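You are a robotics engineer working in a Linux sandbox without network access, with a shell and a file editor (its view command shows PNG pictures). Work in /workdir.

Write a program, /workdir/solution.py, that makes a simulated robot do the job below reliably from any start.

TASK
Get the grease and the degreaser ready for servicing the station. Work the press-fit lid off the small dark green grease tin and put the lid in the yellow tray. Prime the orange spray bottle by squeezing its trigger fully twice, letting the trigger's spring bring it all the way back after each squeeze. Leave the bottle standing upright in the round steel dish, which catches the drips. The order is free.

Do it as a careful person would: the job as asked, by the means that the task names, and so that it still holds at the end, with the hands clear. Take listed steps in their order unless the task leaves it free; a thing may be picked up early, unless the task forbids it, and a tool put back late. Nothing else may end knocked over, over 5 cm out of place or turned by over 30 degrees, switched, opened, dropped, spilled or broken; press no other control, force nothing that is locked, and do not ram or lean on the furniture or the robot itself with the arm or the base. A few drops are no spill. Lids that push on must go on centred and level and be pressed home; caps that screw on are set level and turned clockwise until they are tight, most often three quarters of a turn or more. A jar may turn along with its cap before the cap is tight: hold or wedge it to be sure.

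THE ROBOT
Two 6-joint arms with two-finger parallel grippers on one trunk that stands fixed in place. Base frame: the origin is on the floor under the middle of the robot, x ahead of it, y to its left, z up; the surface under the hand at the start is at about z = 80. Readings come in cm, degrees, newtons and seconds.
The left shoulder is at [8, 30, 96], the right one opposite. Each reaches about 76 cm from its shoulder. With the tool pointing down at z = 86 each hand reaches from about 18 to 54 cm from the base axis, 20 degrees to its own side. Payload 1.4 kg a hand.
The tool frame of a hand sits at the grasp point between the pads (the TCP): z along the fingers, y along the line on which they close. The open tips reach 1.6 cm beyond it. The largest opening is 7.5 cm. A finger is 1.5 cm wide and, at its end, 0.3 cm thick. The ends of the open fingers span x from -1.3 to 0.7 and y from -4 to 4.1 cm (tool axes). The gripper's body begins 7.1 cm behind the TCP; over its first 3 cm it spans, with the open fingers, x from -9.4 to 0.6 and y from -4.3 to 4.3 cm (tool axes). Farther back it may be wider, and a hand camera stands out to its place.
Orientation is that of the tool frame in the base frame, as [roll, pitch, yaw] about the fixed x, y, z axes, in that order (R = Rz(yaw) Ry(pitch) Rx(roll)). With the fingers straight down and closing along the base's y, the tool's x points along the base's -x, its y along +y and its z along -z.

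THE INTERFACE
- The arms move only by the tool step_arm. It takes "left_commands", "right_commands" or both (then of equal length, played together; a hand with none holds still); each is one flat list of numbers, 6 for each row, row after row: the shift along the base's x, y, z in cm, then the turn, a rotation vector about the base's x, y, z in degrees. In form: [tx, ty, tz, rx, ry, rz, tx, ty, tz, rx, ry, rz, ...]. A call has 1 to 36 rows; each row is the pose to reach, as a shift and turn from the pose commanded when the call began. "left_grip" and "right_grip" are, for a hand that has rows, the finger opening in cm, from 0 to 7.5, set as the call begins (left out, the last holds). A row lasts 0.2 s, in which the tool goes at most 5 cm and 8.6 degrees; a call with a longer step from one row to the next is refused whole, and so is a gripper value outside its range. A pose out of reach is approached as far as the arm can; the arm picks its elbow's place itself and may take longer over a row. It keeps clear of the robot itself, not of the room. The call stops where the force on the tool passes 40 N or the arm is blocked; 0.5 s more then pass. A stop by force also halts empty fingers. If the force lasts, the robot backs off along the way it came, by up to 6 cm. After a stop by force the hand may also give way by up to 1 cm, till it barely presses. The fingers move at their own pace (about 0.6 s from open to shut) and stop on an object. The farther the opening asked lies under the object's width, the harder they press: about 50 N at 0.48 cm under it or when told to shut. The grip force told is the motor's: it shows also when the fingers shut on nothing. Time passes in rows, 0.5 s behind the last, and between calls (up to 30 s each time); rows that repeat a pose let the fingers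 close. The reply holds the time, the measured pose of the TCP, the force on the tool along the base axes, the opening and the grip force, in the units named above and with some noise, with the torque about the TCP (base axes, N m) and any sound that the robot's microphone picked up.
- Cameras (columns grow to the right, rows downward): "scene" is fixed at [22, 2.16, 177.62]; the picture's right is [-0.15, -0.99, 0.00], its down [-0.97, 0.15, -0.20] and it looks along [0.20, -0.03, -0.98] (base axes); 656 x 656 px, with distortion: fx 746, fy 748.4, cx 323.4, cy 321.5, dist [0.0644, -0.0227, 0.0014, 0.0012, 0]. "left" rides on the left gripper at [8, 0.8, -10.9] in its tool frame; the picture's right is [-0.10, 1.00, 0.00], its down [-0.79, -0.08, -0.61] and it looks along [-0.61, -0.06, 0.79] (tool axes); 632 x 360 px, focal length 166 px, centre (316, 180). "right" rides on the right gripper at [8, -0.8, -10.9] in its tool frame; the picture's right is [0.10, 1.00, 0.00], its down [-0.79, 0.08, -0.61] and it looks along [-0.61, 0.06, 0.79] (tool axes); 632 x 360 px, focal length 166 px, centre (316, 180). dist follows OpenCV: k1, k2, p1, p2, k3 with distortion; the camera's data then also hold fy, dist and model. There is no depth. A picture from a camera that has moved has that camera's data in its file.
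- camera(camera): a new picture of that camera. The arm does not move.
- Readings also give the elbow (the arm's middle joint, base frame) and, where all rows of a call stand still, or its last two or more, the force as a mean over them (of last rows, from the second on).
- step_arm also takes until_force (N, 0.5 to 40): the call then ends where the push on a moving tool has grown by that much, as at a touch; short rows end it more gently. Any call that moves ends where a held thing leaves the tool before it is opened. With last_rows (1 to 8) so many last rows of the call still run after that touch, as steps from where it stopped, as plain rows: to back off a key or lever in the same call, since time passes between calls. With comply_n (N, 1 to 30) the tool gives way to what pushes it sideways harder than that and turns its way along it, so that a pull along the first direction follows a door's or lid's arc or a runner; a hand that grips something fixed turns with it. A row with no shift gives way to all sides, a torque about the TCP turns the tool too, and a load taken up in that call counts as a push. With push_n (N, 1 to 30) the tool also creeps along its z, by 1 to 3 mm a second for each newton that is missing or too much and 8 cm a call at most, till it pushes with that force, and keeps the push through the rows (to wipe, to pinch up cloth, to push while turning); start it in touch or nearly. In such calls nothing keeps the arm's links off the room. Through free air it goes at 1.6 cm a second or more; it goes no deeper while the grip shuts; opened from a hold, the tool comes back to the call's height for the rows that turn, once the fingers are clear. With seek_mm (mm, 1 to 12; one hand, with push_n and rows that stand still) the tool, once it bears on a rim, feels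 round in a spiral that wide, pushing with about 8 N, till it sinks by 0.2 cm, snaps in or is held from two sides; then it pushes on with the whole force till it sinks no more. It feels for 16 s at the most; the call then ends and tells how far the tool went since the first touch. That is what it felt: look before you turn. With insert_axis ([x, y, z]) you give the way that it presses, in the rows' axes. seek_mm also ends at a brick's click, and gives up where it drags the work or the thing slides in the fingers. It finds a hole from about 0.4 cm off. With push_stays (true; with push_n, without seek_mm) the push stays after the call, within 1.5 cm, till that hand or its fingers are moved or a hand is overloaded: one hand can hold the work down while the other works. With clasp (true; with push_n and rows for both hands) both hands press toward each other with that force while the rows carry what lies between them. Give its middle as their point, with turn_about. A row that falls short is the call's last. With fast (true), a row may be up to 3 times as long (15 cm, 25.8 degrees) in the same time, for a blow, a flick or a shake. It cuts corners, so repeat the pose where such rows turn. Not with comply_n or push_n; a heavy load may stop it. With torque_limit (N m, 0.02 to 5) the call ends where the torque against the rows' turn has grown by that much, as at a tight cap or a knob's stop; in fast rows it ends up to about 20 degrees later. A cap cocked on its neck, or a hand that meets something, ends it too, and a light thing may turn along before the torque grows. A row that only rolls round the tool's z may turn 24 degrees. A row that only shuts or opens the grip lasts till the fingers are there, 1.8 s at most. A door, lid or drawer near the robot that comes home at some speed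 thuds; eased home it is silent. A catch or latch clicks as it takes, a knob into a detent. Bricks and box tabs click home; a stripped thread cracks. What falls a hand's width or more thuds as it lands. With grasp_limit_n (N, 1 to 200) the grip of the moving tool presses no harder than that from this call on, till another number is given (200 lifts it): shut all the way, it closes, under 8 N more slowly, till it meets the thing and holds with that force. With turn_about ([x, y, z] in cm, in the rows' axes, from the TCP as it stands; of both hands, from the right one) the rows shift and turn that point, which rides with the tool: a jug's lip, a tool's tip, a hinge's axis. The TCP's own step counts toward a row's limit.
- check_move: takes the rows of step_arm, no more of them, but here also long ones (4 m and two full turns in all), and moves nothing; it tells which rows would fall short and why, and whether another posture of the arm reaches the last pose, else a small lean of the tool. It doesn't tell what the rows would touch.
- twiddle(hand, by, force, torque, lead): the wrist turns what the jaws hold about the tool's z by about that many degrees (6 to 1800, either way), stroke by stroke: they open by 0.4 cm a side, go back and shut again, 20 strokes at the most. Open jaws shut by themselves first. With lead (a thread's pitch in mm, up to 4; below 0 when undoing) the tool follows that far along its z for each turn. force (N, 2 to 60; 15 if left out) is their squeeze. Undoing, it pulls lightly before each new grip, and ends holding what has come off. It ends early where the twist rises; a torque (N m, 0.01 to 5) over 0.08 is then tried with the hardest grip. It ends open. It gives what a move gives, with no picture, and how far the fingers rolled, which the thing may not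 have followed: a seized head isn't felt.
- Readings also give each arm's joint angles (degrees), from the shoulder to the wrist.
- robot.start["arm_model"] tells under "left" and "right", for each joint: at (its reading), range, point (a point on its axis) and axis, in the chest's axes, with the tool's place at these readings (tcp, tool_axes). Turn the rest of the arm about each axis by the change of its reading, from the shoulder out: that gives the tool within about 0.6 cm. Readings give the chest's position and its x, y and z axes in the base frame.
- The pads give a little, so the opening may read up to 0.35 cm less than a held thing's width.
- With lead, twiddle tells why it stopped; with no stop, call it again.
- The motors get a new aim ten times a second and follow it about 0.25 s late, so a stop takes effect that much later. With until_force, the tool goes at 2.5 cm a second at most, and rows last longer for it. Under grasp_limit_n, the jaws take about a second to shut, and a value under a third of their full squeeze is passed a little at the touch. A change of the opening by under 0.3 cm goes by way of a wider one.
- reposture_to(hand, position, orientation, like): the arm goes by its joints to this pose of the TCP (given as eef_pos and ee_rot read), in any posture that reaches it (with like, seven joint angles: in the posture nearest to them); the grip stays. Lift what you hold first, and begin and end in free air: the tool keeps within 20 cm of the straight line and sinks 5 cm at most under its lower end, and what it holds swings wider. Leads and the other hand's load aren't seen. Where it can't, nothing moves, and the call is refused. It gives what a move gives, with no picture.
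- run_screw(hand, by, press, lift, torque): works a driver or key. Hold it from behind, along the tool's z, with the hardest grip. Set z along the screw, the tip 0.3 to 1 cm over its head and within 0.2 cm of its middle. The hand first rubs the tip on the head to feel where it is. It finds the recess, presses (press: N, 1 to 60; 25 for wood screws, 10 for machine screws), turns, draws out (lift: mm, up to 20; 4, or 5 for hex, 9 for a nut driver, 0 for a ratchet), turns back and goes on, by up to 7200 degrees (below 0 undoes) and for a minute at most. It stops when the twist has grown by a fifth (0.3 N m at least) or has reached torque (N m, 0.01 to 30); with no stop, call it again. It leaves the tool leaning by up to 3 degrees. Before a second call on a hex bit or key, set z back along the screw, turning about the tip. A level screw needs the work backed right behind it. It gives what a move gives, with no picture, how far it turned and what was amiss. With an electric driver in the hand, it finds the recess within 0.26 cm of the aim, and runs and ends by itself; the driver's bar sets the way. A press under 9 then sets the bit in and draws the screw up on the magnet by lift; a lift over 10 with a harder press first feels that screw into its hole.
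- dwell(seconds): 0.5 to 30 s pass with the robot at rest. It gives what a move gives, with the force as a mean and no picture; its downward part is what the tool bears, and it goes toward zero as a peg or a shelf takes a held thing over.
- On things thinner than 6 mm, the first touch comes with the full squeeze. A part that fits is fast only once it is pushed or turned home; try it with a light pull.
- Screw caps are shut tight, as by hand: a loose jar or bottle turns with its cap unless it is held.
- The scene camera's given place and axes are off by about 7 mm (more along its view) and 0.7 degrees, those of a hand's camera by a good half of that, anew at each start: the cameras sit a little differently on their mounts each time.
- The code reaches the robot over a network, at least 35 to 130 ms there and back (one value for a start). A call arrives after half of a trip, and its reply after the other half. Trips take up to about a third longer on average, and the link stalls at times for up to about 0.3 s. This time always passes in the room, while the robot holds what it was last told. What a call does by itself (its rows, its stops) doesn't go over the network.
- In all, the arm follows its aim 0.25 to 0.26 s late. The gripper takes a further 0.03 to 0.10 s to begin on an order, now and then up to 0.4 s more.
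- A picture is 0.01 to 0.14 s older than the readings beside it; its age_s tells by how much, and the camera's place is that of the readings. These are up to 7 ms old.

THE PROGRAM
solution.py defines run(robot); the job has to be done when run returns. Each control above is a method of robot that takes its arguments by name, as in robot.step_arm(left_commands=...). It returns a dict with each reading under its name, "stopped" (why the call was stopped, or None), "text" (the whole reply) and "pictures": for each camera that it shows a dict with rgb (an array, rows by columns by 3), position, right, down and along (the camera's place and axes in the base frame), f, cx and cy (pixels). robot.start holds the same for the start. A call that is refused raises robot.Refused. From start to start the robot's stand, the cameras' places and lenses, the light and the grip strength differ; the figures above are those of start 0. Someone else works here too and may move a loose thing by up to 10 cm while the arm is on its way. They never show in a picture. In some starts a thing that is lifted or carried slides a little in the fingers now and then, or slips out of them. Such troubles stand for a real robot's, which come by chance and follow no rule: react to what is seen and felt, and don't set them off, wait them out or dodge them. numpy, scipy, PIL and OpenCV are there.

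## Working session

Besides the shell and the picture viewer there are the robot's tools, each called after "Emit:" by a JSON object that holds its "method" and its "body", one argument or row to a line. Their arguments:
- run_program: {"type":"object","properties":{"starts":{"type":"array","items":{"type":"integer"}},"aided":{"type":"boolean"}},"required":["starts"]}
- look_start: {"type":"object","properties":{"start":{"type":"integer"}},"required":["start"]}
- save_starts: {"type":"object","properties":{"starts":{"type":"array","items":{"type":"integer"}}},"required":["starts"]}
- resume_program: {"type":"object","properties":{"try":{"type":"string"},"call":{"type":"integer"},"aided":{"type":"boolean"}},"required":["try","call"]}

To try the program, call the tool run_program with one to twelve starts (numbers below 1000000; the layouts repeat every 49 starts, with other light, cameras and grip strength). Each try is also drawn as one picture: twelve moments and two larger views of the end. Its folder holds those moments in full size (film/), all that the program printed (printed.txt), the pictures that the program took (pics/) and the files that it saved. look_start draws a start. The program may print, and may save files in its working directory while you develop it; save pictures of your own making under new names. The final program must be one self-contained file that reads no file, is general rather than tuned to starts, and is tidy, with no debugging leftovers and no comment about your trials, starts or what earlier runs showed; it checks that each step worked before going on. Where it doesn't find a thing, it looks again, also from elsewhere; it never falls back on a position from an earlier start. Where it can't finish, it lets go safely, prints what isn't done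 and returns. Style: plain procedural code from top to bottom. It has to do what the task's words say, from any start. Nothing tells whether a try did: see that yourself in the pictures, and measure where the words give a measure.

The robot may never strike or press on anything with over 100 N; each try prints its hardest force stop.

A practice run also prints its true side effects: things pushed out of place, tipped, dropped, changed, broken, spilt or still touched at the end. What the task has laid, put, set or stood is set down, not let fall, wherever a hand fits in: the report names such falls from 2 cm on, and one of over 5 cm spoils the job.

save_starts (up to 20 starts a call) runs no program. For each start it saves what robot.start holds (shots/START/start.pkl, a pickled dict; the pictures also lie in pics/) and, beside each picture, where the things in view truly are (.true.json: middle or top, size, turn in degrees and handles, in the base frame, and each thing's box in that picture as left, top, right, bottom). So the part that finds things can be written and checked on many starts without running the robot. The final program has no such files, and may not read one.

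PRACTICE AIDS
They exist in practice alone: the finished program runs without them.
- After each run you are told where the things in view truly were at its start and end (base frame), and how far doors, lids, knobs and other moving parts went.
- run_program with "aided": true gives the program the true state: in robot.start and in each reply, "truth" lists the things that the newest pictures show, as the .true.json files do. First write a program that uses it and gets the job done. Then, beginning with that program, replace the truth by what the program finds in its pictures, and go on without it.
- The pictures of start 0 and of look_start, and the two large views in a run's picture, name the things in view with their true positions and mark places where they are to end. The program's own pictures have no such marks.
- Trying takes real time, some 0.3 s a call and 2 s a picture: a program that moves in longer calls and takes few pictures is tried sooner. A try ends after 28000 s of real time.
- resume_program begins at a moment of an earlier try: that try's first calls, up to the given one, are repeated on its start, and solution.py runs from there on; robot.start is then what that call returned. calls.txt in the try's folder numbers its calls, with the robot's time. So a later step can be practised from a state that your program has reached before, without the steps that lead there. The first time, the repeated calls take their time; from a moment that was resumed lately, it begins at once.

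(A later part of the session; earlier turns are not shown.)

```bash
cd /workdir/dev; wc -l a_vision.py b_arm.py c_main.py; cat b_arm.py
```

```text
  344 a_vision.py
  180 b_arm.py
  519 c_main.py
 1043 total


# Arms and hand cameras

import pickle #DBG
np.set_printoptions(precision=2,suppress=True,linewidth=200) #DBG
LOG=[] #DBG
import builtins; TXT=[] #DBG
def print(*a): #DBG
    TXT.append(' '.join(map(str,a))) #DBG
    if str(a[0]).startswith(('Starting','While','Not done','The job')): builtins.print('t',now['time_s'],'#',len(LOG),*a) #DBG
def dump(robot=None): #DBG
    if robot: look(robot,'scene'); show('left'); show('right'); print(*[(n,truth(n)) for n in('degreaser bottle','grease tin','grease tin lid')]) #DBG
    pickle.dump(LOG,open('log.pkl','wb')); open('dbg.txt','w').write('\n'.join(TXT)) #DBG
def show(h,tag=''): #DBG
    r=now; print(f"{tag:10s}",h[0],'t',r['time_s'],'p',r[h+'_eef_pos'],'F',r[h+'_force'],'w',r[h+'_gripper_width'],r[h+'_grip_force'],'q',np.round(np.array(r[h+'_joint angles'])[[0,1,3,4,5,6]]).astype(int).tolist(),r['stopped'] or '',[l for l in r['text'].split('\n') if not l.startswith(('left_','right_','chest','time_s')) and 'joints allow' not in l] or '') #DBG
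def truth(name): #DBG
    for x in now.get('truth') or []: #DBG
        if x['name']==name: return [x.get(k) for k in('centre','yaw','tilt','now') if k in x] #DBG
    return '' #DBG
now = {}      # the latest readings
aims = {}     # each hand's commanded pose
mounts = {}   # each hand camera's place and axes in its tool frame
cargo = {}    # the name of the thing that each hand holds
hold = {}     # that thing's pose in the tool frame


class Trouble(Exception):
    """A step did not work."""


def pose(hand):
    return (np.array(now[hand + "_eef_pos"], float),
            Rotation.from_euler("xyz", now[hand + "_ee_rot"], degrees=True).as_matrix())


def opening(hand):
    return now[hand + "_gripper_width"]


def facing(heading, tilt):
    """Tool axes with the fingers swung up from straight down by tilt, towards heading, closing level."""
    return turn([0, 0, heading]) @ turn([0, -tilt, 0]) @ np.diag([-1.0, 1.0, -1.0])


def spin_between(old, new):
    return Rotation.from_matrix(new @ old.T).as_rotvec(degrees=True)


def shift(robot, hand, by, spin=(0, 0, 0), pace=3.5, rest=0, width=None, **options):
    """Shift and turn the commanded pose at pace cm a row, then stand still for rest rows."""
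    count = max(np.linalg.norm(by) / pace, np.linalg.norm(spin) / min(7, 3 * pace))
    count = int(np.clip(np.ceil(count), 1, 36 - rest))
    rows = np.minimum(np.arange(1, count + rest + 1) / count, 1)[:, None] * np.r_[by, spin]
    options[hand + "_commands"] = rows.ravel().tolist()
    if width is not None:
        options[hand + "_grip"] = float(width)
    now.update(robot.step_arm(**options))
    if 'reach' in now['text'] or 'heard' in now['text'] or now['stopped']: show(hand,'note') #DBG
    if now["stopped"]:
        aims[hand] = pose(hand)
    else:
        aims[hand] = aims[hand][0] + by, turn(spin) @ aims[hand][1]
    print('mv',hand[0],now['time_s'],'n',count,'by',np.array(by,float),np.round(spin,1),'lag',lag(hand).round(1),'p',pose(hand)[0],'q',np.round(np.array(now[hand+'_joint angles'])[[0,1,3,4,5,6]],1).tolist(),'w',opening(hand)) #DBG
    lost = [f"the {cargo.pop(name)} slipped out of the {name} hand" for name in list(cargo) if opening(name) < 1.2]
    if lost or now["stopped"]:
        raise Trouble(" and ".join(lost) or now["stopped"])


def move(robot, hand, place, rot, **options):
    here, turned = pose(hand)
    shift(robot, hand, place - here, spin_between(turned, rot), **options)


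def settle(robot, hand, place, rot, within=0.15, **options):
    """Move, then make up for what friction and sag have left."""
    for _ in range(4):
        move(robot, hand, place, rot, **options)
        if np.linalg.norm(pose(hand)[0] - place) < within:
            break
    if np.linalg.norm(pose(hand)[0] - place) > within+.3: print('   settle',hand,pose(hand)[0]-place,spin_between(pose(hand)[1],rot)) #DBG


def lag(hand):
    """How far the commanded pose lies from the measured one, as a shift and a turn."""
    place, rot = pose(hand)
    return np.r_[aims[hand][0] - place, spin_between(rot, aims[hand][1])]


def grip(robot, hand, width, **options):
    shift(robot, hand, np.zeros(3), width=width, **options)


def withdraw(robot, hand, by):
    """Draw the fingers straight back, at first in short corrected steps so that the wrist does not lag."""
    place, rot = pose(hand)
    for back in (0.6, 1.3, 2.1, 3, 4, by):
        move(robot, hand, place - back * rot[:, 2], rot, pace=2)


def note_hold(hand, thing, place, rot):
    here, turned = pose(hand)
    cargo[hand], hold[hand] = thing, (turned.T @ (place - here), turned.T @ rot)


def carried(hand):
    """The pose of the thing in a hand."""
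    here, turned = pose(hand)
    return here + turned @ hold[hand][0], turned @ hold[hand][1]


def pose_for(hand, place, rot):
    """The pose of the tool that brings the thing in a hand to this pose."""
    turned = rot @ hold[hand][1].T
    return place - turned @ hold[hand][0], turned


def release(robot, hand, *widths):
    cargo.pop(hand, None)
    for width in widths:
        grip(robot, hand, width)


def blades(hand):
    """The two fingers as convex bodies in the base frame."""
    place, rot = pose(hand)
    corners = np.array([[0.6, 0, 1.6], [-0.7, 0, 1.6], [0.6, 0.25, 1.6], [0.6, 0, -6.5], [0.6, 2.6, -5],
                        [-7, 0, -6.5], [-7, 2.6, -6.5]]) + [0, opening(hand) / 2, 0]
    return [corners * [1, side, 1] @ rot.T + place for side in (-1, 1)]


def finger_edges(width):
    """Points on the fingers' outline in the tool frame, with the directions along it and out of it."""
    lines = [((0.6, 0.32, 1.2), (0.6, 0.70, -0.92), 10, 1), ((0.6, 0.80, -1.25), (0.6, 2.21, -4.6), 14, 1),
             ((-0.84, 0.03, 1.41), (-2.1, 0.01, -0.3), 7, -1), ((-2.44, 0.03, -0.7), (-4.14, 0.13, -2.7), 7, -1)]
    rows = []
    for side in (-1, 1):
        for first, last, count, way in lines:
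            first, last = (np.array([x, side * (width / 2 + y), z]) for x, y, z in (first, last))
            rows += [[point, last - first, [0, side * way, 0]] for point in np.linspace(first, last, count)]
        rows += [[[0.6, side * (width / 2 + y), 1.6], [0, 1, 0], [0, 0, 1]] for y in (0.06, 0.1, 0.14)]
    return np.array(rows).transpose(1, 0, 2)


def calibrate(hand, picture):
    """Find from the fingers' outline where the hand's camera sits on its mount; tells whether that worked."""
    place, rot = pose(hand)
    cam = dict(picture, position=rot.T @ (picture["position"] - place),
               **{axis: rot.T @ picture[axis] for axis in ("right", "down", "along")})
    value = blur(cam["rgb"], 0.7).max(2)
    dark = value < 1.5 * np.median(value[280:320, 270:360]) + 12
    points, along, out = finger_edges(opening(hand))
    pixels = project(cam, points)
    normals = (project(cam, points + 0.01 * along) - pixels)[:, ::-1] * [1, -1]
    outward = np.sign((normals * (project(cam, points + 0.1 * out) - pixels)).sum(1))
    normals *= (outward / np.linalg.norm(normals, axis=1))[:, None]
    shifts = grid((1.4, 1.4, 1.4), 0.15)
    tried, soft = project(cam, points + shifts[:, None]), blur(dark, 1)
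    error = shifts[(sample(soft, tried - 2 * normals) - sample(soft, tried + 2 * normals)).mean(1).argmax()]
    for reach in (3, 2):
        pixels = project(cam, points + error)
        offsets = mask_edges(cam, dark, pixels, normals, reach)
        hit, edges = np.isfinite(offsets), pixels + normals * offsets[:, None]
        error = least_squares(lambda e: np.r_[((project(cam, points + e) - edges) * normals).sum(1)[hit], e / 2],
                              error, loss="cauchy", f_scale=0.5).x
    mounts[hand] = dict(cam, position=cam["position"] - error)
    print('calib',hand,error,'%.2f'%hit.mean()) #DBG
    return hit.mean() > 0.7


def look(robot, name):
    reply = robot.camera(camera=name)
    cam = reply["pictures"][name]
    if 'truth' in reply: now['truth']=reply['truth'] #DBG
    if name != "scene":
        (place, rot), mount = pose(name), mounts[name]
        cam = dict(cam, position=place + rot @ mount["position"],
                   **{axis: rot @ mount[axis] for axis in ("right", "down", "along")})
    LOG.append((name,{k:v for k,v in cam.items() if k!='rgb'},{k:v for k,v in now.items() if k not in('pictures','arm_model')},cam['rgb'])) #DBG
    return cam
```

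```bash
cd /workdir/dev; cat c_main.py
```

```text
# Finding things

SHOULDER = {"left": np.array([6.0, 30.0, 0.0]), "right": np.array([6.0, -30.0, 0.0])}
PARK = {"left": ([31, 34, 99], facing(0, 25)), "right": ([33, -34, 100], facing(0, 80))}
LOOKOUT = {"left": ([30, 14, 104], facing(-15, 10)), "right": ([27, -18, 106], facing(10, 10))}
CANS = {"tin": TIN, "open tin": OPEN_TIN, "lid": LID}

# What has been done, where the things in the hands are to be put down, and how the two arms' readings differ.
known = {"squeezes": 0, "opened": False, "arm offset": (np.zeros(3), np.eye(3))}


def bearing(hand, place):
    return np.degrees(np.arctan2(*(place - SHOULDER[hand])[1::-1]))


def distance(hand, place):
    return np.linalg.norm((place - SHOULDER[hand])[:2])


def apart(one, other):
    return np.linalg.norm(one[:2] - other[:2])


def park(robot, hand):
    place, rot = pose(hand)
    if np.linalg.norm(place - PARK[hand][0]) > 4:
        if hand == "right" and place[1] > -28:
            move(robot, hand, [min(place[0], 33), place[1] - 3, max(place[2], 99)], rot)
        move(robot, hand, *PARK[hand])


def find(cam, thing, near=(45, 0), within=99):
    """The pose of a thing on the bench, or None."""
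    if thing == "bottle":
        finds, least = [found for floor in (0, DISH_FLOOR)
                        for found in find_coloured(cam, "orange", BOTTLE, range(0, 360, 15), WHITE_HEAD, 6, floor)
                        if (apart(found[1], known["dish"]) < 7) == (floor > 0)], 0.65
    elif thing == "tray":
        finds, least = find_coloured(cam, "yellow", TRAY, range(-45, 45, 15)), 0.3
    elif thing == "dish":
        finds, least = [find_dish(cam, near, within)], 0.3
    elif thing == "open tin":
        finds, least = find_coloured(cam, "tan", GREASE), 0.6
    elif thing == "lid":
        finds, least = [found for found in find_coloured(cam, "green", LID)
                        if apart(found[1], known["open tin"]) > 3.5 and apart(found[1], known["tray"][0]) < 28], 0.7
    else:
        finds, least = find_coloured(cam, "green", TIN), 0.7
    print(f'find#{len(LOG)-1}',thing,*['%.2f %s %s'%f for f in finds],truth({'bottle':'degreaser bottle','tin':'grease tin','open tin':'grease tin','lid':'grease tin lid','tray':'reject tray','dish':'steel parts dish'}[thing])) #DBG
    finds = [found for found in finds if found[0] > least and apart(found[1], near) < within]
    if not finds:
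        return None
    _, place, yaw = max(finds, key=lambda found: found[0])
    return place, turn(yaw * UP)


def survey(robot, thing):
    """Find a thing with the scene camera; failing that, look again past parked arms, then with their cameras."""
    found = find(look(robot, "scene"), thing)
    if found is None:
        for hand in PARK:
            park(robot, hand)
        found = find(look(robot, "scene"), thing)
    for hand in LOOKOUT:
        if found is None:
            settle(robot, hand, *LOOKOUT[hand], within=1)
            found = find(look(robot, hand), thing)
            park(robot, hand)
    if found is None:
        raise Trouble(f"the {thing} was not found")
    return found


def see(robot, hand, thing, place, rot, half=1.5, lean=2, needed=True):
    """A thing's pose by a hand's camera, within half of the expected one, which stands if none is needed."""
    cam, least = look(robot, hand), 0.45
    if thing == "bottle":
        fit = fit_coloured(cam, "orange", BOTTLE, place, rot, [half] * 3, blades(hand), WHITE_HEAD, (0, -12, 12))
    elif thing == "tray":
        fit = fit_coloured(cam, "yellow", TRAY, place, rot, (half, half, 2), blades(hand), (), (0, -25, 25))
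    else:
        other = [(blade - carried(name)[0]) @ carried(name)[1]
                 for name in cargo if name != hand and cargo[name] == thing for blade in blades(name)]
        fit = fit_can(cam, CANS[thing], place, rot, half, lean, blades(hand), other)
        least = 0.45 if np.linalg.norm(fit[1] - place) < 1 else 0.6
    p,r=pose(hand); s_,p_,r_=fit; LOG[-1][1]['fit']=({'bottle':BOTTLE,'tray':TRAY,**CANS}[thing],p_,r_) #DBG
    print(f'see#{len(LOG)-1} t',now['time_s'],hand[0],thing,p_,r_[:2,2]*57,'%.0f'%np.degrees(np.arctan2(r_[1,0],r_[0,0])),'| %.2f'%s_,'d %.1f'%np.linalg.norm(p_-place),'tip',r_.T@(p+1.6*r[:,2]-p_),'w',opening(hand),*[truth(n) for n in {'bottle':['degreaser bottle','degreaser bottle trigger'],'tin':['grease tin'],'open tin':['grease tin'],'lid':['grease tin lid'],'tray':['reject tray']}[thing]]) #DBG
    if fit[0] >= least:
        return fit[1:]
    if needed:
        raise Trouble(f"the {hand} camera did not find the {thing} where it was expected")
    return place, rot


def check_hold(robot, hand):
    """Look at the thing in a hand and note its hold anew; gives how far it has slid."""
    expected = carried(hand)
    place, rot = see(robot, hand, cargo[hand], *expected, half=2, lean=4, needed=False)
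    note_hold(hand, cargo[hand], place, rot)
    return np.linalg.norm(place - expected[0])


def carry(robot, hand, place, rot, within=0.4, pace=1.5):
    """Bring the thing in a hand to a pose, making up for slides."""
    for _ in range(3):
        settle(robot, hand, *pose_for(hand, place, rot), within=within, pace=pace)
        if check_hold(robot, hand) < 0.6:
            break


# The bottle

# A grasp on the bottle: how far to the nozzle's side, how high, and the tips how far past its middle.
COLLAR = 0.1, 15.35, 1.0
TRIGGER = 1.65, 15.1, 0.85
CARRY_HEIGHT = 6.5


def bottle_grasp(place, rot, grasp, back):
    along, height, depth = grasp
    way = rot[:, 1] * np.sign(rot[:, 1] @ (place - SHOULDER["right"]))
    return (place + along * rot[:, 0] + height * rot[:, 2] - (1.6 - depth + back) * way,
            np.c_[-rot[:, 2], np.cross(rot[:, 2], way), way])


def reach_bottle(robot, spot, rot, grasp, width):
    """Bring the open fingers round the bottle's neck in stages, checking by camera at each.

    Gives the bottle's place as the scene camera last saw it, and its pose as the right hand saw it untouched.
    """
    for _ in range(3):
        move(robot, "right", *bottle_grasp(spot, rot, grasp, 11), width=width)
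        before, (spot, rot) = spot, survey(robot, "bottle")
        if np.linalg.norm(spot - before) < 1:
            break
    place, rot = see(robot, "right", "bottle", spot, rot, half=4)
    for back, within in ((4, 0.8), (2.4, 0.3), (1.1, 0.3), (0, 0.3)):
        if back > 2:
            tool = bottle_grasp(place, rot, grasp, back)[1]
        for _ in range(4):
            settle(robot, "right", bottle_grasp(place, rot, grasp, back)[0], tool, pace=0.6 + back / 2)
            place, rot = see(robot, "right", "bottle", place, rot)
            miss = (bottle_grasp(place, rot, grasp, back)[0] - pose("right")[0]) @ tool
            if np.linalg.norm(miss * [0.8, 1, 0.5]) < within:
                break
        if back > 2:
            standing = place, rot
    return spot, *standing


def centre_on_bottle(robot, place, rot, grasp):
    """Shift the open fingers sideways till neither of them touches the bottle."""
    for _ in range(4):
        place, rot = see(robot, "right", "bottle", place, rot, needed=False)
        here, tool = pose("right")
        miss = (bottle_grasp(place, rot, grasp, 0)[0] - here) @ tool[:, 1]
        if abs(miss) < 0.25:
            break
        shift(robot, "right", miss * tool[:, 1], pace=0.4)
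    return place, rot


def set_bottle_down(robot):
    """Lower the bottle, hand its weight over before the fingers open, and draw back."""
    goal, rot = known["bottle"]
    carry(robot, "right", np.r_[goal[:2], carried("right")[0][2]], rot, within=0.6)
    move(robot, "right", *pose_for("right", goal + 2.5 * UP, rot), pace=0.8)
    carry(robot, "right", goal + UP, rot, within=0.3, pace=0.5)
    load = lag("right") - known["empty lag"]
    shift(robot, "right", (goal - carried("right")[0]) * UP - load[:3], -load[3:], pace=0.5)
    place, rot = carried("right")
    release(robot, "right", *(opening("right") + np.array([0.35, 0.85])))
    centre_on_bottle(robot, place, rot, COLLAR)
    withdraw(robot, "right", 10)


def dish_has_moved(robot):
    """Look for the dish, which the arm may partly hide, and follow it if it clearly shows at another place."""
    cam = look(robot, "scene")
    stays, moved = (find_dish(cam, known["dish"], within) for within in (1, 13))
    print('watch %.2f %.2f'%(stays[0],moved[0]),moved[1],truth('steel parts dish')) #DBG
    if moved[0] < max(0.3, stays[0] + 0.1):
        return False
    known["dish"] = moved[1]
    return True


def hover_over_dish(robot, offset, rot):
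    """Carry the bottle over the dish, checking that the dish stays put; gives the place on its floor to stand it.

    The offset leads from a place as the scene camera sees it to that place as the right hand sees it.
    """
    lead = 0.7 * pose("right")[1][:, 2] - 0.7 * rot[:, 0]  # letting go and squeezing draw the bottle back by this
    for _ in range(3):
        goal = known["dish"] + offset + lead * [1, 1, 0]
        carry(robot, "right", goal + CARRY_HEIGHT * UP, rot, within=0.5)
        if not dish_has_moved(robot):
            break
    return goal + DISH_FLOOR * UP


def stand_bottle_in_dish(robot):
    known["dish"], _ = survey(robot, "dish")
    spot, rot = survey(robot, "bottle")
    if apart(spot, known["dish"]) < 3.5:
        return True
    spot, place, rot = reach_bottle(robot, spot, rot, COLLAR, 4.2)
    grip(robot, "right", 0, grasp_limit_n=40, rest=5)
    show('right','grip') #DBG
    if not 2.3 < opening("right") < 3.7:
        raise Trouble("the fingers missed the bottle's collar")
    known["bottle"], known["empty lag"] = (place, rot), lag("right")
    note_hold("right", "bottle", place, rot)
    check_hold(robot, "right")
    for height in (1.5, 3):
        move(robot, "right", *pose_for("right", place + height * UP, rot), pace=1)
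    carry(robot, "right", place + CARRY_HEIGHT * UP, rot, within=0.5, pace=1)
    dish_has_moved(robot)
    known["bottle"] = hover_over_dish(robot, place - spot, rot), rot
    set_bottle_down(robot)
    park(robot, "right")
    return False


def prime_bottle(robot):
    if known["squeezes"] >= 2:
        return True
    known["dish"], _ = survey(robot, "dish")
    _, place, rot = reach_bottle(robot, *survey(robot, "bottle"), TRIGGER, 7.5)
    while known["squeezes"] < 2:
        grip(robot, "right", 6.7)
        shift(robot, "right", -0.5 * rot[:, 0], pace=0.1, rest=3, width=0, grasp_limit_n=30)
        show('right','squeeze') #DBG
        full = "click" in now["text"] or 4.5 < opening("right") < 5.1
        known["squeezes"] += full
        see(robot, "right", "bottle", place, rot, needed=False) #DBG
        for width in (5.7, 6.2, 6.8, 7.5):
            shift(robot, "right", 0.2 * rot[:, 0], width=width)
        place, rot = centre_on_bottle(robot, place, rot, TRIGGER)
        if not full:
            raise Trouble("the trigger did not go all the way in")
    withdraw(robot, "right", 10)
    park(robot, "right")
    return False


# The tin

# A grasp on the tin or the lid: heading and tilt in its frame, the tips' height, and how far they pass its axis.
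BY_THE_BODY = 90, 87, 1.15, 0.55
TOP_GRIP = 3.95


def by_the_top(height=TOP_GRIP):
    return 0, known["tilt"], height, 0


def can_grasp(place, rot, grasp, back=0):
    heading, tilt, height, depth = grasp
    tool = rot @ facing(heading, tilt)
    return place + height * rot[:, 2] - (1.6 - depth + back) * tool[:, 2], tool


def take_can(robot, hand, thing, place, rot, grasp, width, needed=True):
    """Close in on the tin or the lid in stages, checking by camera at each, and grip it."""
    settle(robot, hand, *can_grasp(place, rot, grasp, 7.5), within=1, width=width)
    place, rot = see(robot, hand, thing, place, rot, half=3.5, lean=5, needed=needed)
    for back, within in ((4.5, 0.6), (2, 0.35), (0, 0.3)):
        for _ in range(4):
            settle(robot, hand, *can_grasp(place, rot, grasp, back), pace=1)
            place, rot = see(robot, hand, thing, place, rot, half=1, needed=needed)
            if np.linalg.norm(can_grasp(place, rot, grasp, back)[0] - pose(hand)[0]) < within:
                break
    grip(robot, hand, 0, grasp_limit_n=40, rest=5)
    show(hand,'grip') #DBG
    if not 4.0 < opening(hand) < 4.9:
        raise Trouble(f"the {hand} fingers missed the {thing}")
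    note_hold(hand, thing, *see(robot, hand, thing, place, rot, half=1, needed=False))


def tilt_to_reach(place):
    return np.clip(20 + 2.2 * (distance("left", place) - 51), 20, 50)


def pick_up(robot, thing, spot, heading, height=TOP_GRIP):
    """Lift the tin or the lid just off the bench with the left hand."""
    known["tilt"] = tilt_to_reach(spot)
    take_can(robot, "left", thing, spot, turn(heading * UP), by_the_top(height), 7.5)
    place, rot = carried("left")
    if thing != "lid":
        known["left home"] = place + known.setdefault("tin's spot", spot) - spot, rot
    move(robot, "left", *pose_for("left", place + 1.5 * UP, rot), pace=0.8)


def meeting_pose(home, rot, dish):
    """A pose low over the bench that both arms reach, leaning so that the right camera clears the bench."""
    def cost(place):
        excess = [distance("left", place) - 50.5, distance("right", place) - 64, 27 - (place - dish)[1]]
        return np.linalg.norm(place - home) + 5 * np.maximum(excess, 0).sum()

    place = min(home + grid((14, 14, 0), 1), key=cost)
    return place + 2.15 * UP, rot @ turn([-28, 0, 0]) @ turn([0, min(known["tilt"] - 32, 0), 0])


def tin_for_left():
    """The pose of the tin in the right hand, as the left arm's readings would have it."""
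    place, rot = carried("right")
    return place + known["arm offset"][0], known["arm offset"][1] @ rot


def pull_lid_off(robot):
    """With the body in the right hand, draw the lid off along the tin's axis with the left."""
    check_hold(robot, "left")
    (place, rot), (there, turned) = carried("left"), carried("right")
    known["arm offset"] = place - there, rot @ turned.T
    tips = (pose("left")[0] + 1.6 * pose("left")[1][:, 2] - place) @ rot
    if np.linalg.norm(tips - TOP_GRIP * UP) > 0.7:
        release(robot, "left", 6.3)
        withdraw(robot, "left", 6)
        take_can(robot, "left", "tin", *tin_for_left(), by_the_top(), 6.5)
    for hand in cargo:
        grip(robot, hand, 0, grasp_limit_n=200)
    commanded, level = dict(aims), {hand: pose(hand)[1] for hand in cargo}
    for _ in range(13):
        for hand, way in (("left", rot[:, 2]), ("right", np.zeros(3))):
            shift(robot, hand, way, 0.7 * spin_between(pose(hand)[1], level[hand]), pace=0.5)
        place, turned = carried("left")
        gap = (place - tin_for_left()[0]) @ rot[:, 2]
        print('   gap %.2f'%gap,now['left_force'],opening('left'),opening('right')) #DBG
        if gap > 3.5:
            note_hold("left", "lid", place + LID_SEAT * turned[:, 2], turned)
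            cargo["right"], known["opened"] = "open tin", True
            return
    for hand, (place, turned) in commanded.items():
        shift(robot, hand, place - aims[hand][0], spin_between(aims[hand][1], turned), pace=1)
    raise Trouble("the lid did not come off")


def lay_lid_down(robot, needed=True):
    """Lower the lid into the tray till the fingertips are at its floor, and leave it there."""
    tray, rot = known["tray"]
    tool = facing(bearing("left", tray), max(min(known["tilt"], 42), tilt_to_reach(tray)))
    move(robot, "left", tray + 8.5 * UP, tool, pace=2)
    for height, half in ((4, 12), (TRAY_FLOOR + 0.55, 2)):
        known["tray"] = tray, rot = see(robot, "left", "tray", tray, rot, half, needed=needed)
        settle(robot, "left", tray + height * UP - 1.6 * tool[:, 2], tool, within=0.4, pace=1)
    show('left','lid down'); look(robot,'left'); print(truth('grease tin lid')) #DBG
    release(robot, "left", 5.9)
    for rise in (4, 10):
        move(robot, "left", pose("left")[0] + rise * UP, tool, pace=rise / 3)


def put_tin_back(robot):
    """Stand the tin that the left hand holds at its home."""
    home, rot = known["left home"]
    carry(robot, "left", home + 1.5 * UP, rot, pace=1)
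    settle(robot, "left", *pose_for("left", home - 0.1 * UP, rot), within=0.3, pace=0.5)
    show('left','tin down'); look(robot,'left'); print(truth('grease tin')) #DBG
    release(robot, "left", 5.4, 7)
    withdraw(robot, "left", 8)
    park(robot, "left")


def rock_tin_upright(robot):
    """Set the tin that the right hand holds on its rim at its home, and let it swivel upright in a light grip."""
    home, rot = known["right home"]
    leaning = rot @ turn([-30, 0, 0])
    on_rim = home + 2.25 * (rot - leaning)[:, 1]
    check_hold(robot, "right")
    carry(robot, "right", on_rim + 1.2 * UP, leaning, pace=1)
    settle(robot, "right", *pose_for("right", on_rim, leaning), within=0.2, pace=0.5)
    show('right','on rim'); look(robot,'right'); print(truth('grease tin')) #DBG
    tips = (np.array([0, 0, 1.6]) - hold["right"][0]) @ hold["right"][1]
    grip(robot, "right", 0, grasp_limit_n=3)
    tool = rot @ facing(90, 52)
    move(robot, "right", home + rot @ tips - 1.6 * tool[:, 2], tool, pace=0.3)
    show('right','upright'); look(robot,'right'); print(truth('grease tin')) #DBG
    release(robot, "right", 5.2, 7)
    withdraw(robot, "right", 9)
    park(robot, "right")


def open_tin(robot):
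    if known["opened"] or find(look(robot, "scene"), "open tin"):
        return True
    known["tray"] = survey(robot, "tray")
    dish, _ = survey(robot, "dish")
    spot, _ = survey(robot, "tin")
    heading = (bearing("left", spot) + bearing("right", spot) - 90) / 2
    move(robot, "right", [30, -14, 98], facing(45, 70))
    settle(robot, "right", *can_grasp(spot, turn(heading * UP), (90, 58, 1, 0), 9), within=1, pace=2.5, width=7.5)
    place, rot = see(robot, "right", "tin", spot, turn(heading * UP), half=3.5, lean=5)
    pick_up(robot, "tin", spot, heading)
    known["right home"] = place + known["tin's spot"] - spot, rot
    carry(robot, "left", *meeting_pose(*known["left home"], dish), pace=1)
    take_can(robot, "right", "tin", *carried("left"), BY_THE_BODY, 7.5)
    place, rot = pose("right")
    pull_lid_off(robot)
    show('right','popped'); look(robot,'right'); print(truth('grease tin')) #DBG
    move(robot, "right", place - 3 * rot[:, 2], rot, pace=1)
    lay_lid_down(robot)
    park(robot, "left")
    rock_tin_upright(robot)
    return False


def put_lid_in_tray(robot):
    known["open tin"], _ = survey(robot, "open tin")
    known["tray"] = survey(robot, "tray")
    spot, _ = survey(robot, "lid")
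    if apart(spot, known["tray"][0]) < 4.3:
        return True
    pick_up(robot, "lid", spot, bearing("left", spot), 0.35)
    lay_lid_down(robot)
    park(robot, "left")
    return False


def return_tin(robot):
    spot, _ = survey(robot, "open tin")
    if apart(spot, known.setdefault("tin's spot", spot)) < 3:
        return True
    pick_up(robot, "open tin", spot, bearing("left", spot), 3)
    put_tin_back(robot)
    return False


# The job

# Each step, with the one that has to be done before it. The bottle goes first: it stands in the right hand's way.
STEPS = [("stand the bottle in the dish", stand_bottle_in_dish, None),
         ("squeeze the trigger twice", prime_bottle, stand_bottle_in_dish),
         ("take the lid off the tin", open_tin, stand_bottle_in_dish),
         ("put the lid in the tray", put_lid_in_tray, open_tin),
         ("leave the tin standing in its place", return_tin, open_tin)]


def clear_empty_hands(robot):
    for hand in PARK:
        if hand not in cargo and np.linalg.norm(pose(hand)[0] - PARK[hand][0]) > 4:
            if opening(hand) > 1.2:
                release(robot, hand, min(1.3 * opening(hand), 7.5))
            withdraw(robot, hand, 9)
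            park(robot, hand)


def put_down_in_place(robot):
    if cargo.get("right") == "bottle":
        set_bottle_down(robot)
    if cargo.get("left") == "lid":
        lay_lid_down(robot, needed=False)
    if len(cargo) == 2:
        del cargo["right"]
        clear_empty_hands(robot)
    if "left" in cargo:
        put_tin_back(robot)
    if "right" in cargo:
        rock_tin_upright(robot)


def put_down_here(robot):
    for hand in list(cargo):
        height = carried(hand)[0][2] - BENCH
        del cargo[hand]
        shift(robot, hand, -max(height - 0.5, 0) * UP, pace=0.5)


def let_go(robot):
    """After a mishap, put down whatever is still held and park both hands."""
    for put_down in 3 * [put_down_in_place] + 3 * [put_down_here]:
        try:
            clear_empty_hands(robot)
            put_down(robot)
            clear_empty_hands(robot)
            return
        except (Trouble, robot.Refused) as why:
            print("While letting go:", why)


def attempt(robot, step):
    """Repeat a step till it finds, on a fresh look, that its work is done."""
    for _ in range(5):
        try:
            if step(robot):
                return True
        except (Trouble, robot.Refused) as why:
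            print("Starting a step anew:", why)
            dump(robot) #DBG
            let_go(robot)
    return False


def get_ready(robot):
    """Calibrate the hands' cameras, against another background if need be, and park the hands."""
    for hand in PARK:
        if not calibrate(hand, robot.camera(camera=hand)["pictures"][hand]):
            settle(robot, hand, *LOOKOUT[hand], within=1, width=7.5)
            calibrate(hand, robot.camera(camera=hand)["pictures"][hand])
    move(robot, "left", *PARK["left"])
    move(robot, "right", [33, -34, 99], facing(0, 15))
    move(robot, "right", *PARK["right"])
    return True


def run(robot):
    now.update(robot.start)
    aims.update({hand: pose(hand) for hand in PARK})
    done = set()
    if attempt(robot, get_ready):
        for _ in range(2):  # the second round checks that everything still holds
            done = {None}
            for _, step, earlier in STEPS:
                if earlier in done and attempt(robot, step):
                    done.add(step)
    undone = [name for name, step, _ in STEPS if step not in done]
    print("Not done: " + "; ".join(undone) if undone else "The job is done.")
    dump() #DBG
```

```bash
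cd /workdir/dev; cat a_vision.py
```

```text
"""Prime the spray bottle in the steel dish, and put the grease tin's lid in the yellow tray.

The scene camera finds things roughly. Each hand then closes in by its own camera, fitting a model of
the thing to the picture. Lengths are in cm and angles in degrees; a pose is a place and a 3 x 3 turn.
"""
import cv2
import numpy as np
from scipy.optimize import least_squares
from scipy.spatial.transform import Rotation

BENCH = 80.0
UP = np.array([0.0, 0.0, 1.0])


# Shapes

def turn(vector):
    return Rotation.from_rotvec(np.asarray(vector, float), degrees=True).as_matrix()


def ring(z, radius, other=None, squareness=2.0):
    angle = np.linspace(0, 2 * np.pi, 32, endpoint=False)
    c, s = np.cos(angle), np.sin(angle)
    size = (np.abs(c) ** squareness + np.abs(s) ** squareness) ** (-1 / squareness)
    return np.c_[radius * c * size, (other or radius) * s * size, np.full(32, z)]


def solid(*rings):
    return np.vstack([ring(*sizes) for sizes in rings])


def slab(profile, half_width):
    return np.array([[x, y, z] for x, z in profile for y in (-half_width, half_width)], float)


def grid(half, step):
    axes = [np.arange(-int(size / step), int(size / step) + 1) * step for size in half]
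    return np.stack(np.meshgrid(*axes, indexing="ij"), -1).reshape(-1, len(half))


# Each model is a list of convex parts, with its origin under its middle. The bottle sprays along its x.
BOTTLE = [solid((0.1, 3.8, 2.25, 2.55), (0.6, 4.11, 2.6, 2.55), (7.8, 4.11, 2.6, 2.55),
                (8.65, 3.88, 2.35, 2.55), (14.0, 1.31)),
          solid((13.8, 1.31), (16.6, 1.31)),
          solid((16.4, 1.6), (18.25, 1.6)),
          solid((18.0, 0.95), (20.0, 0.95)),
          slab([(4.4, 20.77), (5.75, 20.77), (5.75, 22.16), (4.4, 22.16)], 0.75),
          slab([(3.2, 20.3), (3.9, 20.3), (4.65, 17.45), (3.95, 17.45)], 0.55),
          slab([(4.65, 17.45), (3.95, 17.45), (3.73, 15.55), (4.33, 15.55)], 0.55)]
WHITE_HEAD = [slab([(-1.5, 19.8), (1.3, 19.8), (4.4, 20.5), (4.4, 22.5), (-1.5, 22.5)], 1.2),
              slab([(-1.5, 19.8), (-1.5, 22.5), (-2.8, 22), (-3.9, 19.2), (-3.2, 18.9)], 1.2)]
LID_SEAT = 4.3
LID = [solid((0, 2.35), (0.9, 2.35))]
OPEN_TIN = [solid((0, 2.25), (5, 2.25))]
TIN = OPEN_TIN + [LID[0] + LID_SEAT * UP]
TRAY = [slab([(-5.6, 0), (5.6, 0), (5.6, 1.2), (-5.6, 1.2)], 5.6)]
GREASE = [solid((4.3, 2.05), (4.5, 2.05))]
TRAY_FLOOR, DISH_FLOOR, DISH_RIM = 0.35, 1.4, 4.2


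# Pictures

def project(cam, points):
    rel = np.asarray(points, float) - cam["position"]
    depth = np.maximum(rel @ cam["along"], 0.5)
    x, y = rel @ cam["right"] / depth, rel @ cam["down"] / depth
    if "dist" in cam:
        k1, k2, p1, p2, k3 = cam["dist"]
        r2 = np.minimum(x * x + y * y, 1.0)
        gain = 1 + r2 * (k1 + r2 * (k2 + r2 * k3))
        x, y = (x * gain + 2 * p1 * x * y + p2 * (r2 + 2 * x * x),
                y * gain + 2 * p2 * x * y + p1 * (r2 + 2 * y * y))
    return np.stack([x * cam["f"] + cam["cx"] - 0.5, y * cam.get("fy", cam["f"]) + cam["cy"] - 0.5], -1)


def on_level(cam, pixel, z):
    """The point at height z that a pixel shows."""
    point = np.array([45.0, 0.0, z])
    for _ in range(8):
        at = project(cam, point + np.array([[0, 0, 0], [1, 0, 0], [0, 1, 0]]))
        point[:2] += np.clip(np.linalg.lstsq((at[1:] - at[0]).T, pixel - at[0], rcond=None)[0], -25, 25)
    return point


def sample(image, pixels):
    return cv2.remap(image, pixels[..., 0].astype("f4"), pixels[..., 1].astype("f4"), cv2.INTER_LINEAR)


def blur(image, sigma):
    return cv2.GaussianBlur(image.astype("f4"), (0, 0), sigma)


def colour_mask(cam, name):
    rgb = blur(cam["rgb"], 0.7)
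    grey = rgb[::4, ::4].reshape(-1, 3)
    grey = grey[(grey.min(1) > 0.7 * grey.max(1)) & (grey.max(1) < 245) & (grey.max(1) > 40)]
    rgb /= np.median(grey / grey.mean(1, keepdims=True), axis=0)
    hue, saturation, value = cv2.split(cv2.cvtColor(rgb / 255, cv2.COLOR_RGB2HSV))
    if name == "orange":
        return (hue > 10) & (hue < (44 if "dist" in cam else 41)) & (saturation > 0.4) & (value > 0.2)
    if name == "tan":
        return (hue > 30) & (hue < 62) & (saturation > 0.1) & (saturation < 0.5) & (value > 0.35)
    if name == "yellow":
        return (hue > 41) & (hue < 65) & (saturation > 0.4) & (value > 0.2)
    return (hue > 80) & (hue < 165) & (saturation * value > 0.018) & (saturation > 0.06)


def fine_detail(cam):
    """The picture's lightness without soft shadows."""
    grey = np.log(cam["rgb"].mean(2) + 20)
    return blur(grey - blur(grey, 3), 0.6)


def edge_field(image):
    """The direction across the edges as the cosine and sine of twice its angle, faded where they are weak."""
    gx, gy = cv2.Sobel(image, -1, 1, 0) / 8, cv2.Sobel(image, -1, 0, 1) / 8
    xx, yy, xy = (blur(product, 0.8) for product in (gx * gx, gy * gy, gx * gy))
    return np.dstack([xx - yy, 2 * xy]) / (xx + yy + 0.02 ** 2)[..., None]


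def mask_edges(cam, mask, pixels, normals, reach):
    """Distance along each normal to the nearest place where the mask ends (NaN where it does not)."""
    steps = np.arange(-reach - 2, reach + 2.01, 0.5)
    inside = sample(mask.astype("f4"), pixels[:, None] + steps[:, None] * normals[:, None]) > 0.5
    ends = inside[:, 3:-5] & inside[:, 1:-7] & ~inside[:, 4:-4] & ~inside[:, 7:-1]
    middles = steps[3:-5] + 0.25
    fine = middles[np.argmin(np.where(ends, np.abs(middles), 99), 1), None] + np.arange(-2.25, 2.3, 0.5)
    colours = sample(cam["rgb"].astype("f4"), pixels[:, None] + fine[..., None] * normals[:, None])
    change = np.linalg.norm(np.diff(colours, axis=1), axis=2) ** 2 + 1e-6
    return np.where(ends.any(1), (change * (fine[:, 1:] - 0.25)).sum(1) / change.sum(1), np.nan)


def dark_edges(light, pixels, normals, reach):
    """Distance along each normal to a sharp edge nearby, by preference from dark to light (NaN if none)."""
    steps = np.arange(-reach - 1, reach + 1.01, 0.5)
    track, beside = pixels[:, None] + steps[:, None] * normals[:, None], normals[:, None, ::-1] * [1, -1]
    colours = sum(sample(light, track + offset * beside) for offset in (-1.5, 0, 1.5)) / 3
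    rise = colours[:, 2:] - colours[:, :-2]
    change = np.linalg.norm(rise, axis=2) * np.where(rise.sum(2) > 0, 1, 0.3)
    before, at, after, steps = change[:, :-2], change[:, 1:-1], change[:, 2:], steps[2:-2]
    worth = ((at >= before) & (at > after) & (at > 0.05)) * np.sqrt(at) * np.exp(-(steps / reach) ** 2)
    best = np.arange(len(pixels)), worth.argmax(1)
    fine = 0.25 * (after - before)[best] / np.maximum((2 * at - before - after)[best], 1e-6)
    return np.where(worth[best] > 0, steps[best[1]] + fine, np.nan)


def hull_of(cam, points):
    return cv2.convexHull(project(cam, points).astype("f4"))[:, 0]


def depth_inside(hull, pixels):
    """How far each pixel lies inside a convex outline (below zero outside)."""
    edge = np.roll(hull, -1, 0) - hull
    inward = np.c_[-edge[:, 1], edge[:, 0]] / (np.linalg.norm(edge, axis=1, keepdims=True) + 1e-9)
    return ((pixels[:, None] - hull) * inward).sum(2).min(1)


def outline(cam, parts, place, rot, covers=()):
    """Model points on the outline of the parts that no cover hides, their pixels and outward normals."""
    hulls = [hull_of(cam, part @ rot.T + place) for part in parts]
    covers = [hull_of(cam, cover) for cover in covers]
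    height, width = cam["rgb"].shape[:2]
    found = []
    for k, part in enumerate(parts):
        pixels = project(cam, part @ rot.T + place)
        order = cv2.convexHull(pixels.astype("f4"), returnPoints=False)[:, 0]
        after = np.roll(order, -1)
        edge = pixels[after] - pixels[order]
        length = np.linalg.norm(edge, axis=1) + 1e-9
        way = np.r_[0, np.cumsum(length)]
        marks = np.linspace(0, way[-1], int(np.clip(way[-1] / 2, 8, 2000)), endpoint=False)
        side = np.searchsorted(way, marks, "right") - 1
        share = ((marks - way[side]) / length[side])[:, None]
        points = part[order[side]] * (1 - share) + part[after[side]] * share
        normals = np.c_[edge[side, 1], -edge[side, 0]] / length[side, None]
        rows = np.c_[points, project(cam, points @ rot.T + place), normals]
        rows = rows[(rows[:, 3:5] > 3).all(1) & (rows[:, 3:5] < [width - 4, height - 4]).all(1)]
        rows = rows[::1 + len(rows) // 130]
        for hull in hulls[:k] + hulls[k + 1:]:
            rows = rows[depth_inside(hull, rows[:, 3:5] + 0.7 * rows[:, 5:]) < 0]
        for hull in covers:
            rows = rows[depth_inside(hull, rows[:, 3:5]) < -2]
        found.append(rows)
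    found = np.vstack(found)
    return found[:, :3], found[:, 3:5], found[:, 5:]


def can_outline(cam, parts, place, rot, covers):
    """The outline of a cylinder, and the near rim of the end that is in view."""
    points, pixels, normals = outline(cam, parts, place, rot, covers)
    eye = (cam["position"] - place) @ rot[:, 2]
    hull = hull_of(cam, np.vstack(parts) @ rot.T + place)
    for end, outward in ((parts[0][:32], -1), (parts[-1][-32:], 1)):
        if outward * (eye - end[0, 2]) > 0:
            rim, at, out = outline(cam, [end], place, rot, covers)
            near = depth_inside(hull, at) > 1.5
            points, pixels, normals = np.r_[points, rim[near]], np.r_[pixels, at[near]], np.r_[normals, -out[near]]
    return points, pixels, normals


def spread_along(cam, trace, place, rot):
    """Points spread along a traced outline in the base frame, their normals, and the pixels to a cm there."""
    points, _, normals = trace(place, rot)
    if len(points) == 0:
        points, normals = np.zeros((1, 3)), np.zeros((1, 2))
    pick = np.linspace(0, len(points) - 1, 90).astype(int)
    points = points[pick] @ rot.T + place
    return points, normals[pick], cam["f"] / max((points.mean(0) - cam["position"]) @ cam["along"], 5)


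def search(cam, mask, trace, place, rot, half, step, margin=0.5):
    """Try a grid of shifts; gives the score and the place where the outline best parts mask from background."""
    points, normals, scale = spread_along(cam, trace, place, rot)
    out = margin * normals @ np.array([cam["right"], cam["down"]])
    soft, shifts = blur(mask, 0.35 * step * scale), grid(half, step)[:, None]
    drop = sample(soft, project(cam, points - out + shifts)) - sample(soft, project(cam, points + out + shifts))
    return drop.mean(1).max(), place + shifts[drop.mean(1).argmax(), 0]


def fit_outline(cam, trace, measure, place, rot, middle, lean, reaches, first_turn):
    """Shift a model and turn it about its middle till it lies on the edges; gives the share that fits and its pose."""
    def moved(change):
        turned = turn(change[3:]) @ rot
        return place + change[:3] + middle * (rot - turned)[:, 2], turned

    def misfit(change, points, normals, edges, soft):
        at, turned = moved(change)
        gaps = ((project(cam, points @ turned.T + at) - edges) * normals).sum(1)
        return np.r_[soft * np.sign(gaps) * np.sqrt(np.log1p((gaps / soft) ** 2)),
                     change[:3] / 2, 1.5 * change[3:] / lean]

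    change = np.r_[0, 0, 0, first_turn].astype(float)
    for reach in reaches:
        points, pixels, normals = trace(*moved(change))
        offsets = measure(pixels, normals, reach) if len(points) else np.zeros(0)
        hit = np.isfinite(offsets)
        if hit.sum() < 12:
            return 0.0, place, rot
        edges = pixels + normals * offsets[:, None]
        result = least_squares(misfit, change, x_scale=[1, 1, 1, 5, 5, 5], max_nfev=15,
                               args=(points[hit], normals[hit], edges[hit], reach / 4))
        change = result.x
    return np.exp(-(result.fun[:-6] / 0.7) ** 2).sum() / len(hit), *moved(change)


def fit_coloured(cam, colour, parts, place, rot, half, covers, own=(), yaws=(0,)):
    """Fit a model to a patch of colour near its expected pose; own parts of another colour hide it."""
    mask = colour_mask(cam, colour)

    def trace(at, turned):
        return outline(cam, parts, at, turned, covers + [part @ turned.T + at for part in own])

    def measure(pixels, normals, reach):
        return mask_edges(cam, mask, pixels, normals, reach)

    _, place = search(cam, mask, trace, place, rot, half, 0.5)
    middle, fits = np.vstack(parts)[:, 2].mean(), []
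    for yaw in yaws:
        fit = 0.0, place, rot @ turn(yaw * UP)
        for _ in range(3):
            fit = fit_outline(cam, trace, measure, *fit[1:], middle, 5, (12, 8, 5, 3, 2), np.zeros(3))
        fits.append(fit)
    return max(fits, key=lambda fit: fit[0])


def fit_can(cam, parts, place, rot, half, lean, covers, own=()):
    """Fit the tin or its lid by edges, because the glossy faces lose their colour when seen at a slant."""
    light = np.log(blur(cam["rgb"], 0.6) + 20)
    likeness = 0.5 * colour_mask(cam, "green") - light[..., 1] / 0.7
    field = edge_field(fine_detail(cam))

    def trace(at, turned):
        return can_outline(cam, parts, at, turned, covers + [part @ turned.T + at for part in own])

    def measure(pixels, normals, reach):
        return dark_edges(light, pixels, normals, reach)

    def likely_places(near, size, step, count):
        points, normals, scale = spread_along(cam, trace, near, rot)
        shifts = grid([size] * 3, step)
        at, out = project(cam, points + shifts[:, None]), 0.6 * step * scale * normals
        doubled = np.c_[normals[:, 0] ** 2 - normals[:, 1] ** 2, 2 * normals.prod(1)]
        soft = blur(likeness, 0.3 * step * scale)
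        score = ((sample(blur(field, 0.3 * step * scale), at) * doubled).sum(2)
                 + 0.5 * np.clip(sample(soft, at - out) - sample(soft, at + out), -0.3, 1)).mean(1)
        for _ in range(count):
            yield near + shifts[score.argmax()]
            score[np.abs(at - at[score.argmax()]).mean((1, 2)) < 0.4 * scale] = -9

    fits = [fit_outline(cam, trace, measure, fine, rot, parts[0][:, 2].mean(), lean, (5, 3, 2, 2), way * cam["right"])
            for rough in likely_places(place, half, 0.5, 3) for fine in likely_places(rough, 0.75, 0.25, 1)
            for way in (0, -1.4 * lean, 1.4 * lean)]
    return max(fits, key=lambda fit: fit[0])


def best_match(cam, mask, parts, place, yaws, half, own=(), lowest=0):
    """The (score, place, yaw) at which the outline of an upright model, above its lowest part, fits a mask best."""
    def trace(at, turned):
        points, pixels, normals = outline(cam, parts, at, turned, [part @ turned.T + at for part in own])
        high = points[:, 2] >= lowest
        found = [(points[high], pixels[high], normals[high])]
        if own:
            points, pixels, normals = outline(cam, own, at, turned)
            across = np.max([depth_inside(hull_of(cam, part @ turned.T + at), pixels + 2 * normals)
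                             for part in parts], axis=0) > 2
            found.append((points[across], pixels[across], -normals[across]))
        return [np.vstack(arrays) for arrays in zip(*found)]

    for step, margin in ((0.5, 0.5), (0.2, 0.3 if own else 0.5)):
        matches = [search(cam, mask, trace, place, turn(yaw * UP), (half, half, 0), step, margin) + (yaw,)
                   for yaw in yaws]
        score, place, yaw = max(matches, key=lambda match: match[0])
        half, yaws = 0.8, yaw + np.arange(-10, 11, 2) if len(yaws) > 1 else yaws
    return score, place, yaw


def find_coloured(cam, colour, parts, yaws=(0,), own=(), lowest=0, floor=0):
    """All patches of a colour that look like the model standing on the bench or a floor above it, as (score, place, yaw)."""
    mask = cv2.morphologyEx(colour_mask(cam, colour).astype("u1"), cv2.MORPH_CLOSE, np.ones((5, 5), "u1"))
    finds = []
    _, _, stats, middles = cv2.connectedComponentsWithStats(mask)
    for area, middle in zip(stats[1:, 4], middles[1:]):
        place = on_level(cam, middle, BENCH + floor + parts[0][:, 2].mean() + lowest / 2)
        place[2] = BENCH + floor
        size = cv2.contourArea(hull_of(cam, parts[0] + place))
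        if 0.3 * size < area < 2.5 * size and 25 < place[0] < 75 and abs(place[1]) < 48:
            finds.append(best_match(cam, mask, parts, place, yaws, 4, own, lowest))
    return finds


def find_dish(cam, near, within):
    """The place whose rim and floor circles run best along the picture's edges, as (score, place, yaw)."""
    x, y = np.meshgrid(20 + np.arange(256) / 4, -56 + np.arange(448) / 4, indexing="ij")
    down, across = np.mgrid[-34:35, -34:35] / 4
    radius, angle = np.hypot(down, across), 2 * np.arctan2(down, across)
    fine, score = fine_detail(cam), 0
    for height, size in ((DISH_RIM, 7.4), (0.2, 6.2)):
        field = edge_field(sample(fine, project(cam, np.dstack([x, y, np.full_like(x, BENCH + height)]))))
        band = np.exp(-((radius - size) / 0.2) ** 2)
        for part, wave in zip(cv2.split(field), (np.cos(angle), np.sin(angle))):
            score += cv2.filter2D(part, -1, band * wave / band.sum()) / 2
    score *= np.hypot(x - near[0], y - near[1]) < within
    best = np.unravel_index(score.argmax(), score.shape)
    return score[best], np.array([x[best], y[best], BENCH]), 0.0
```

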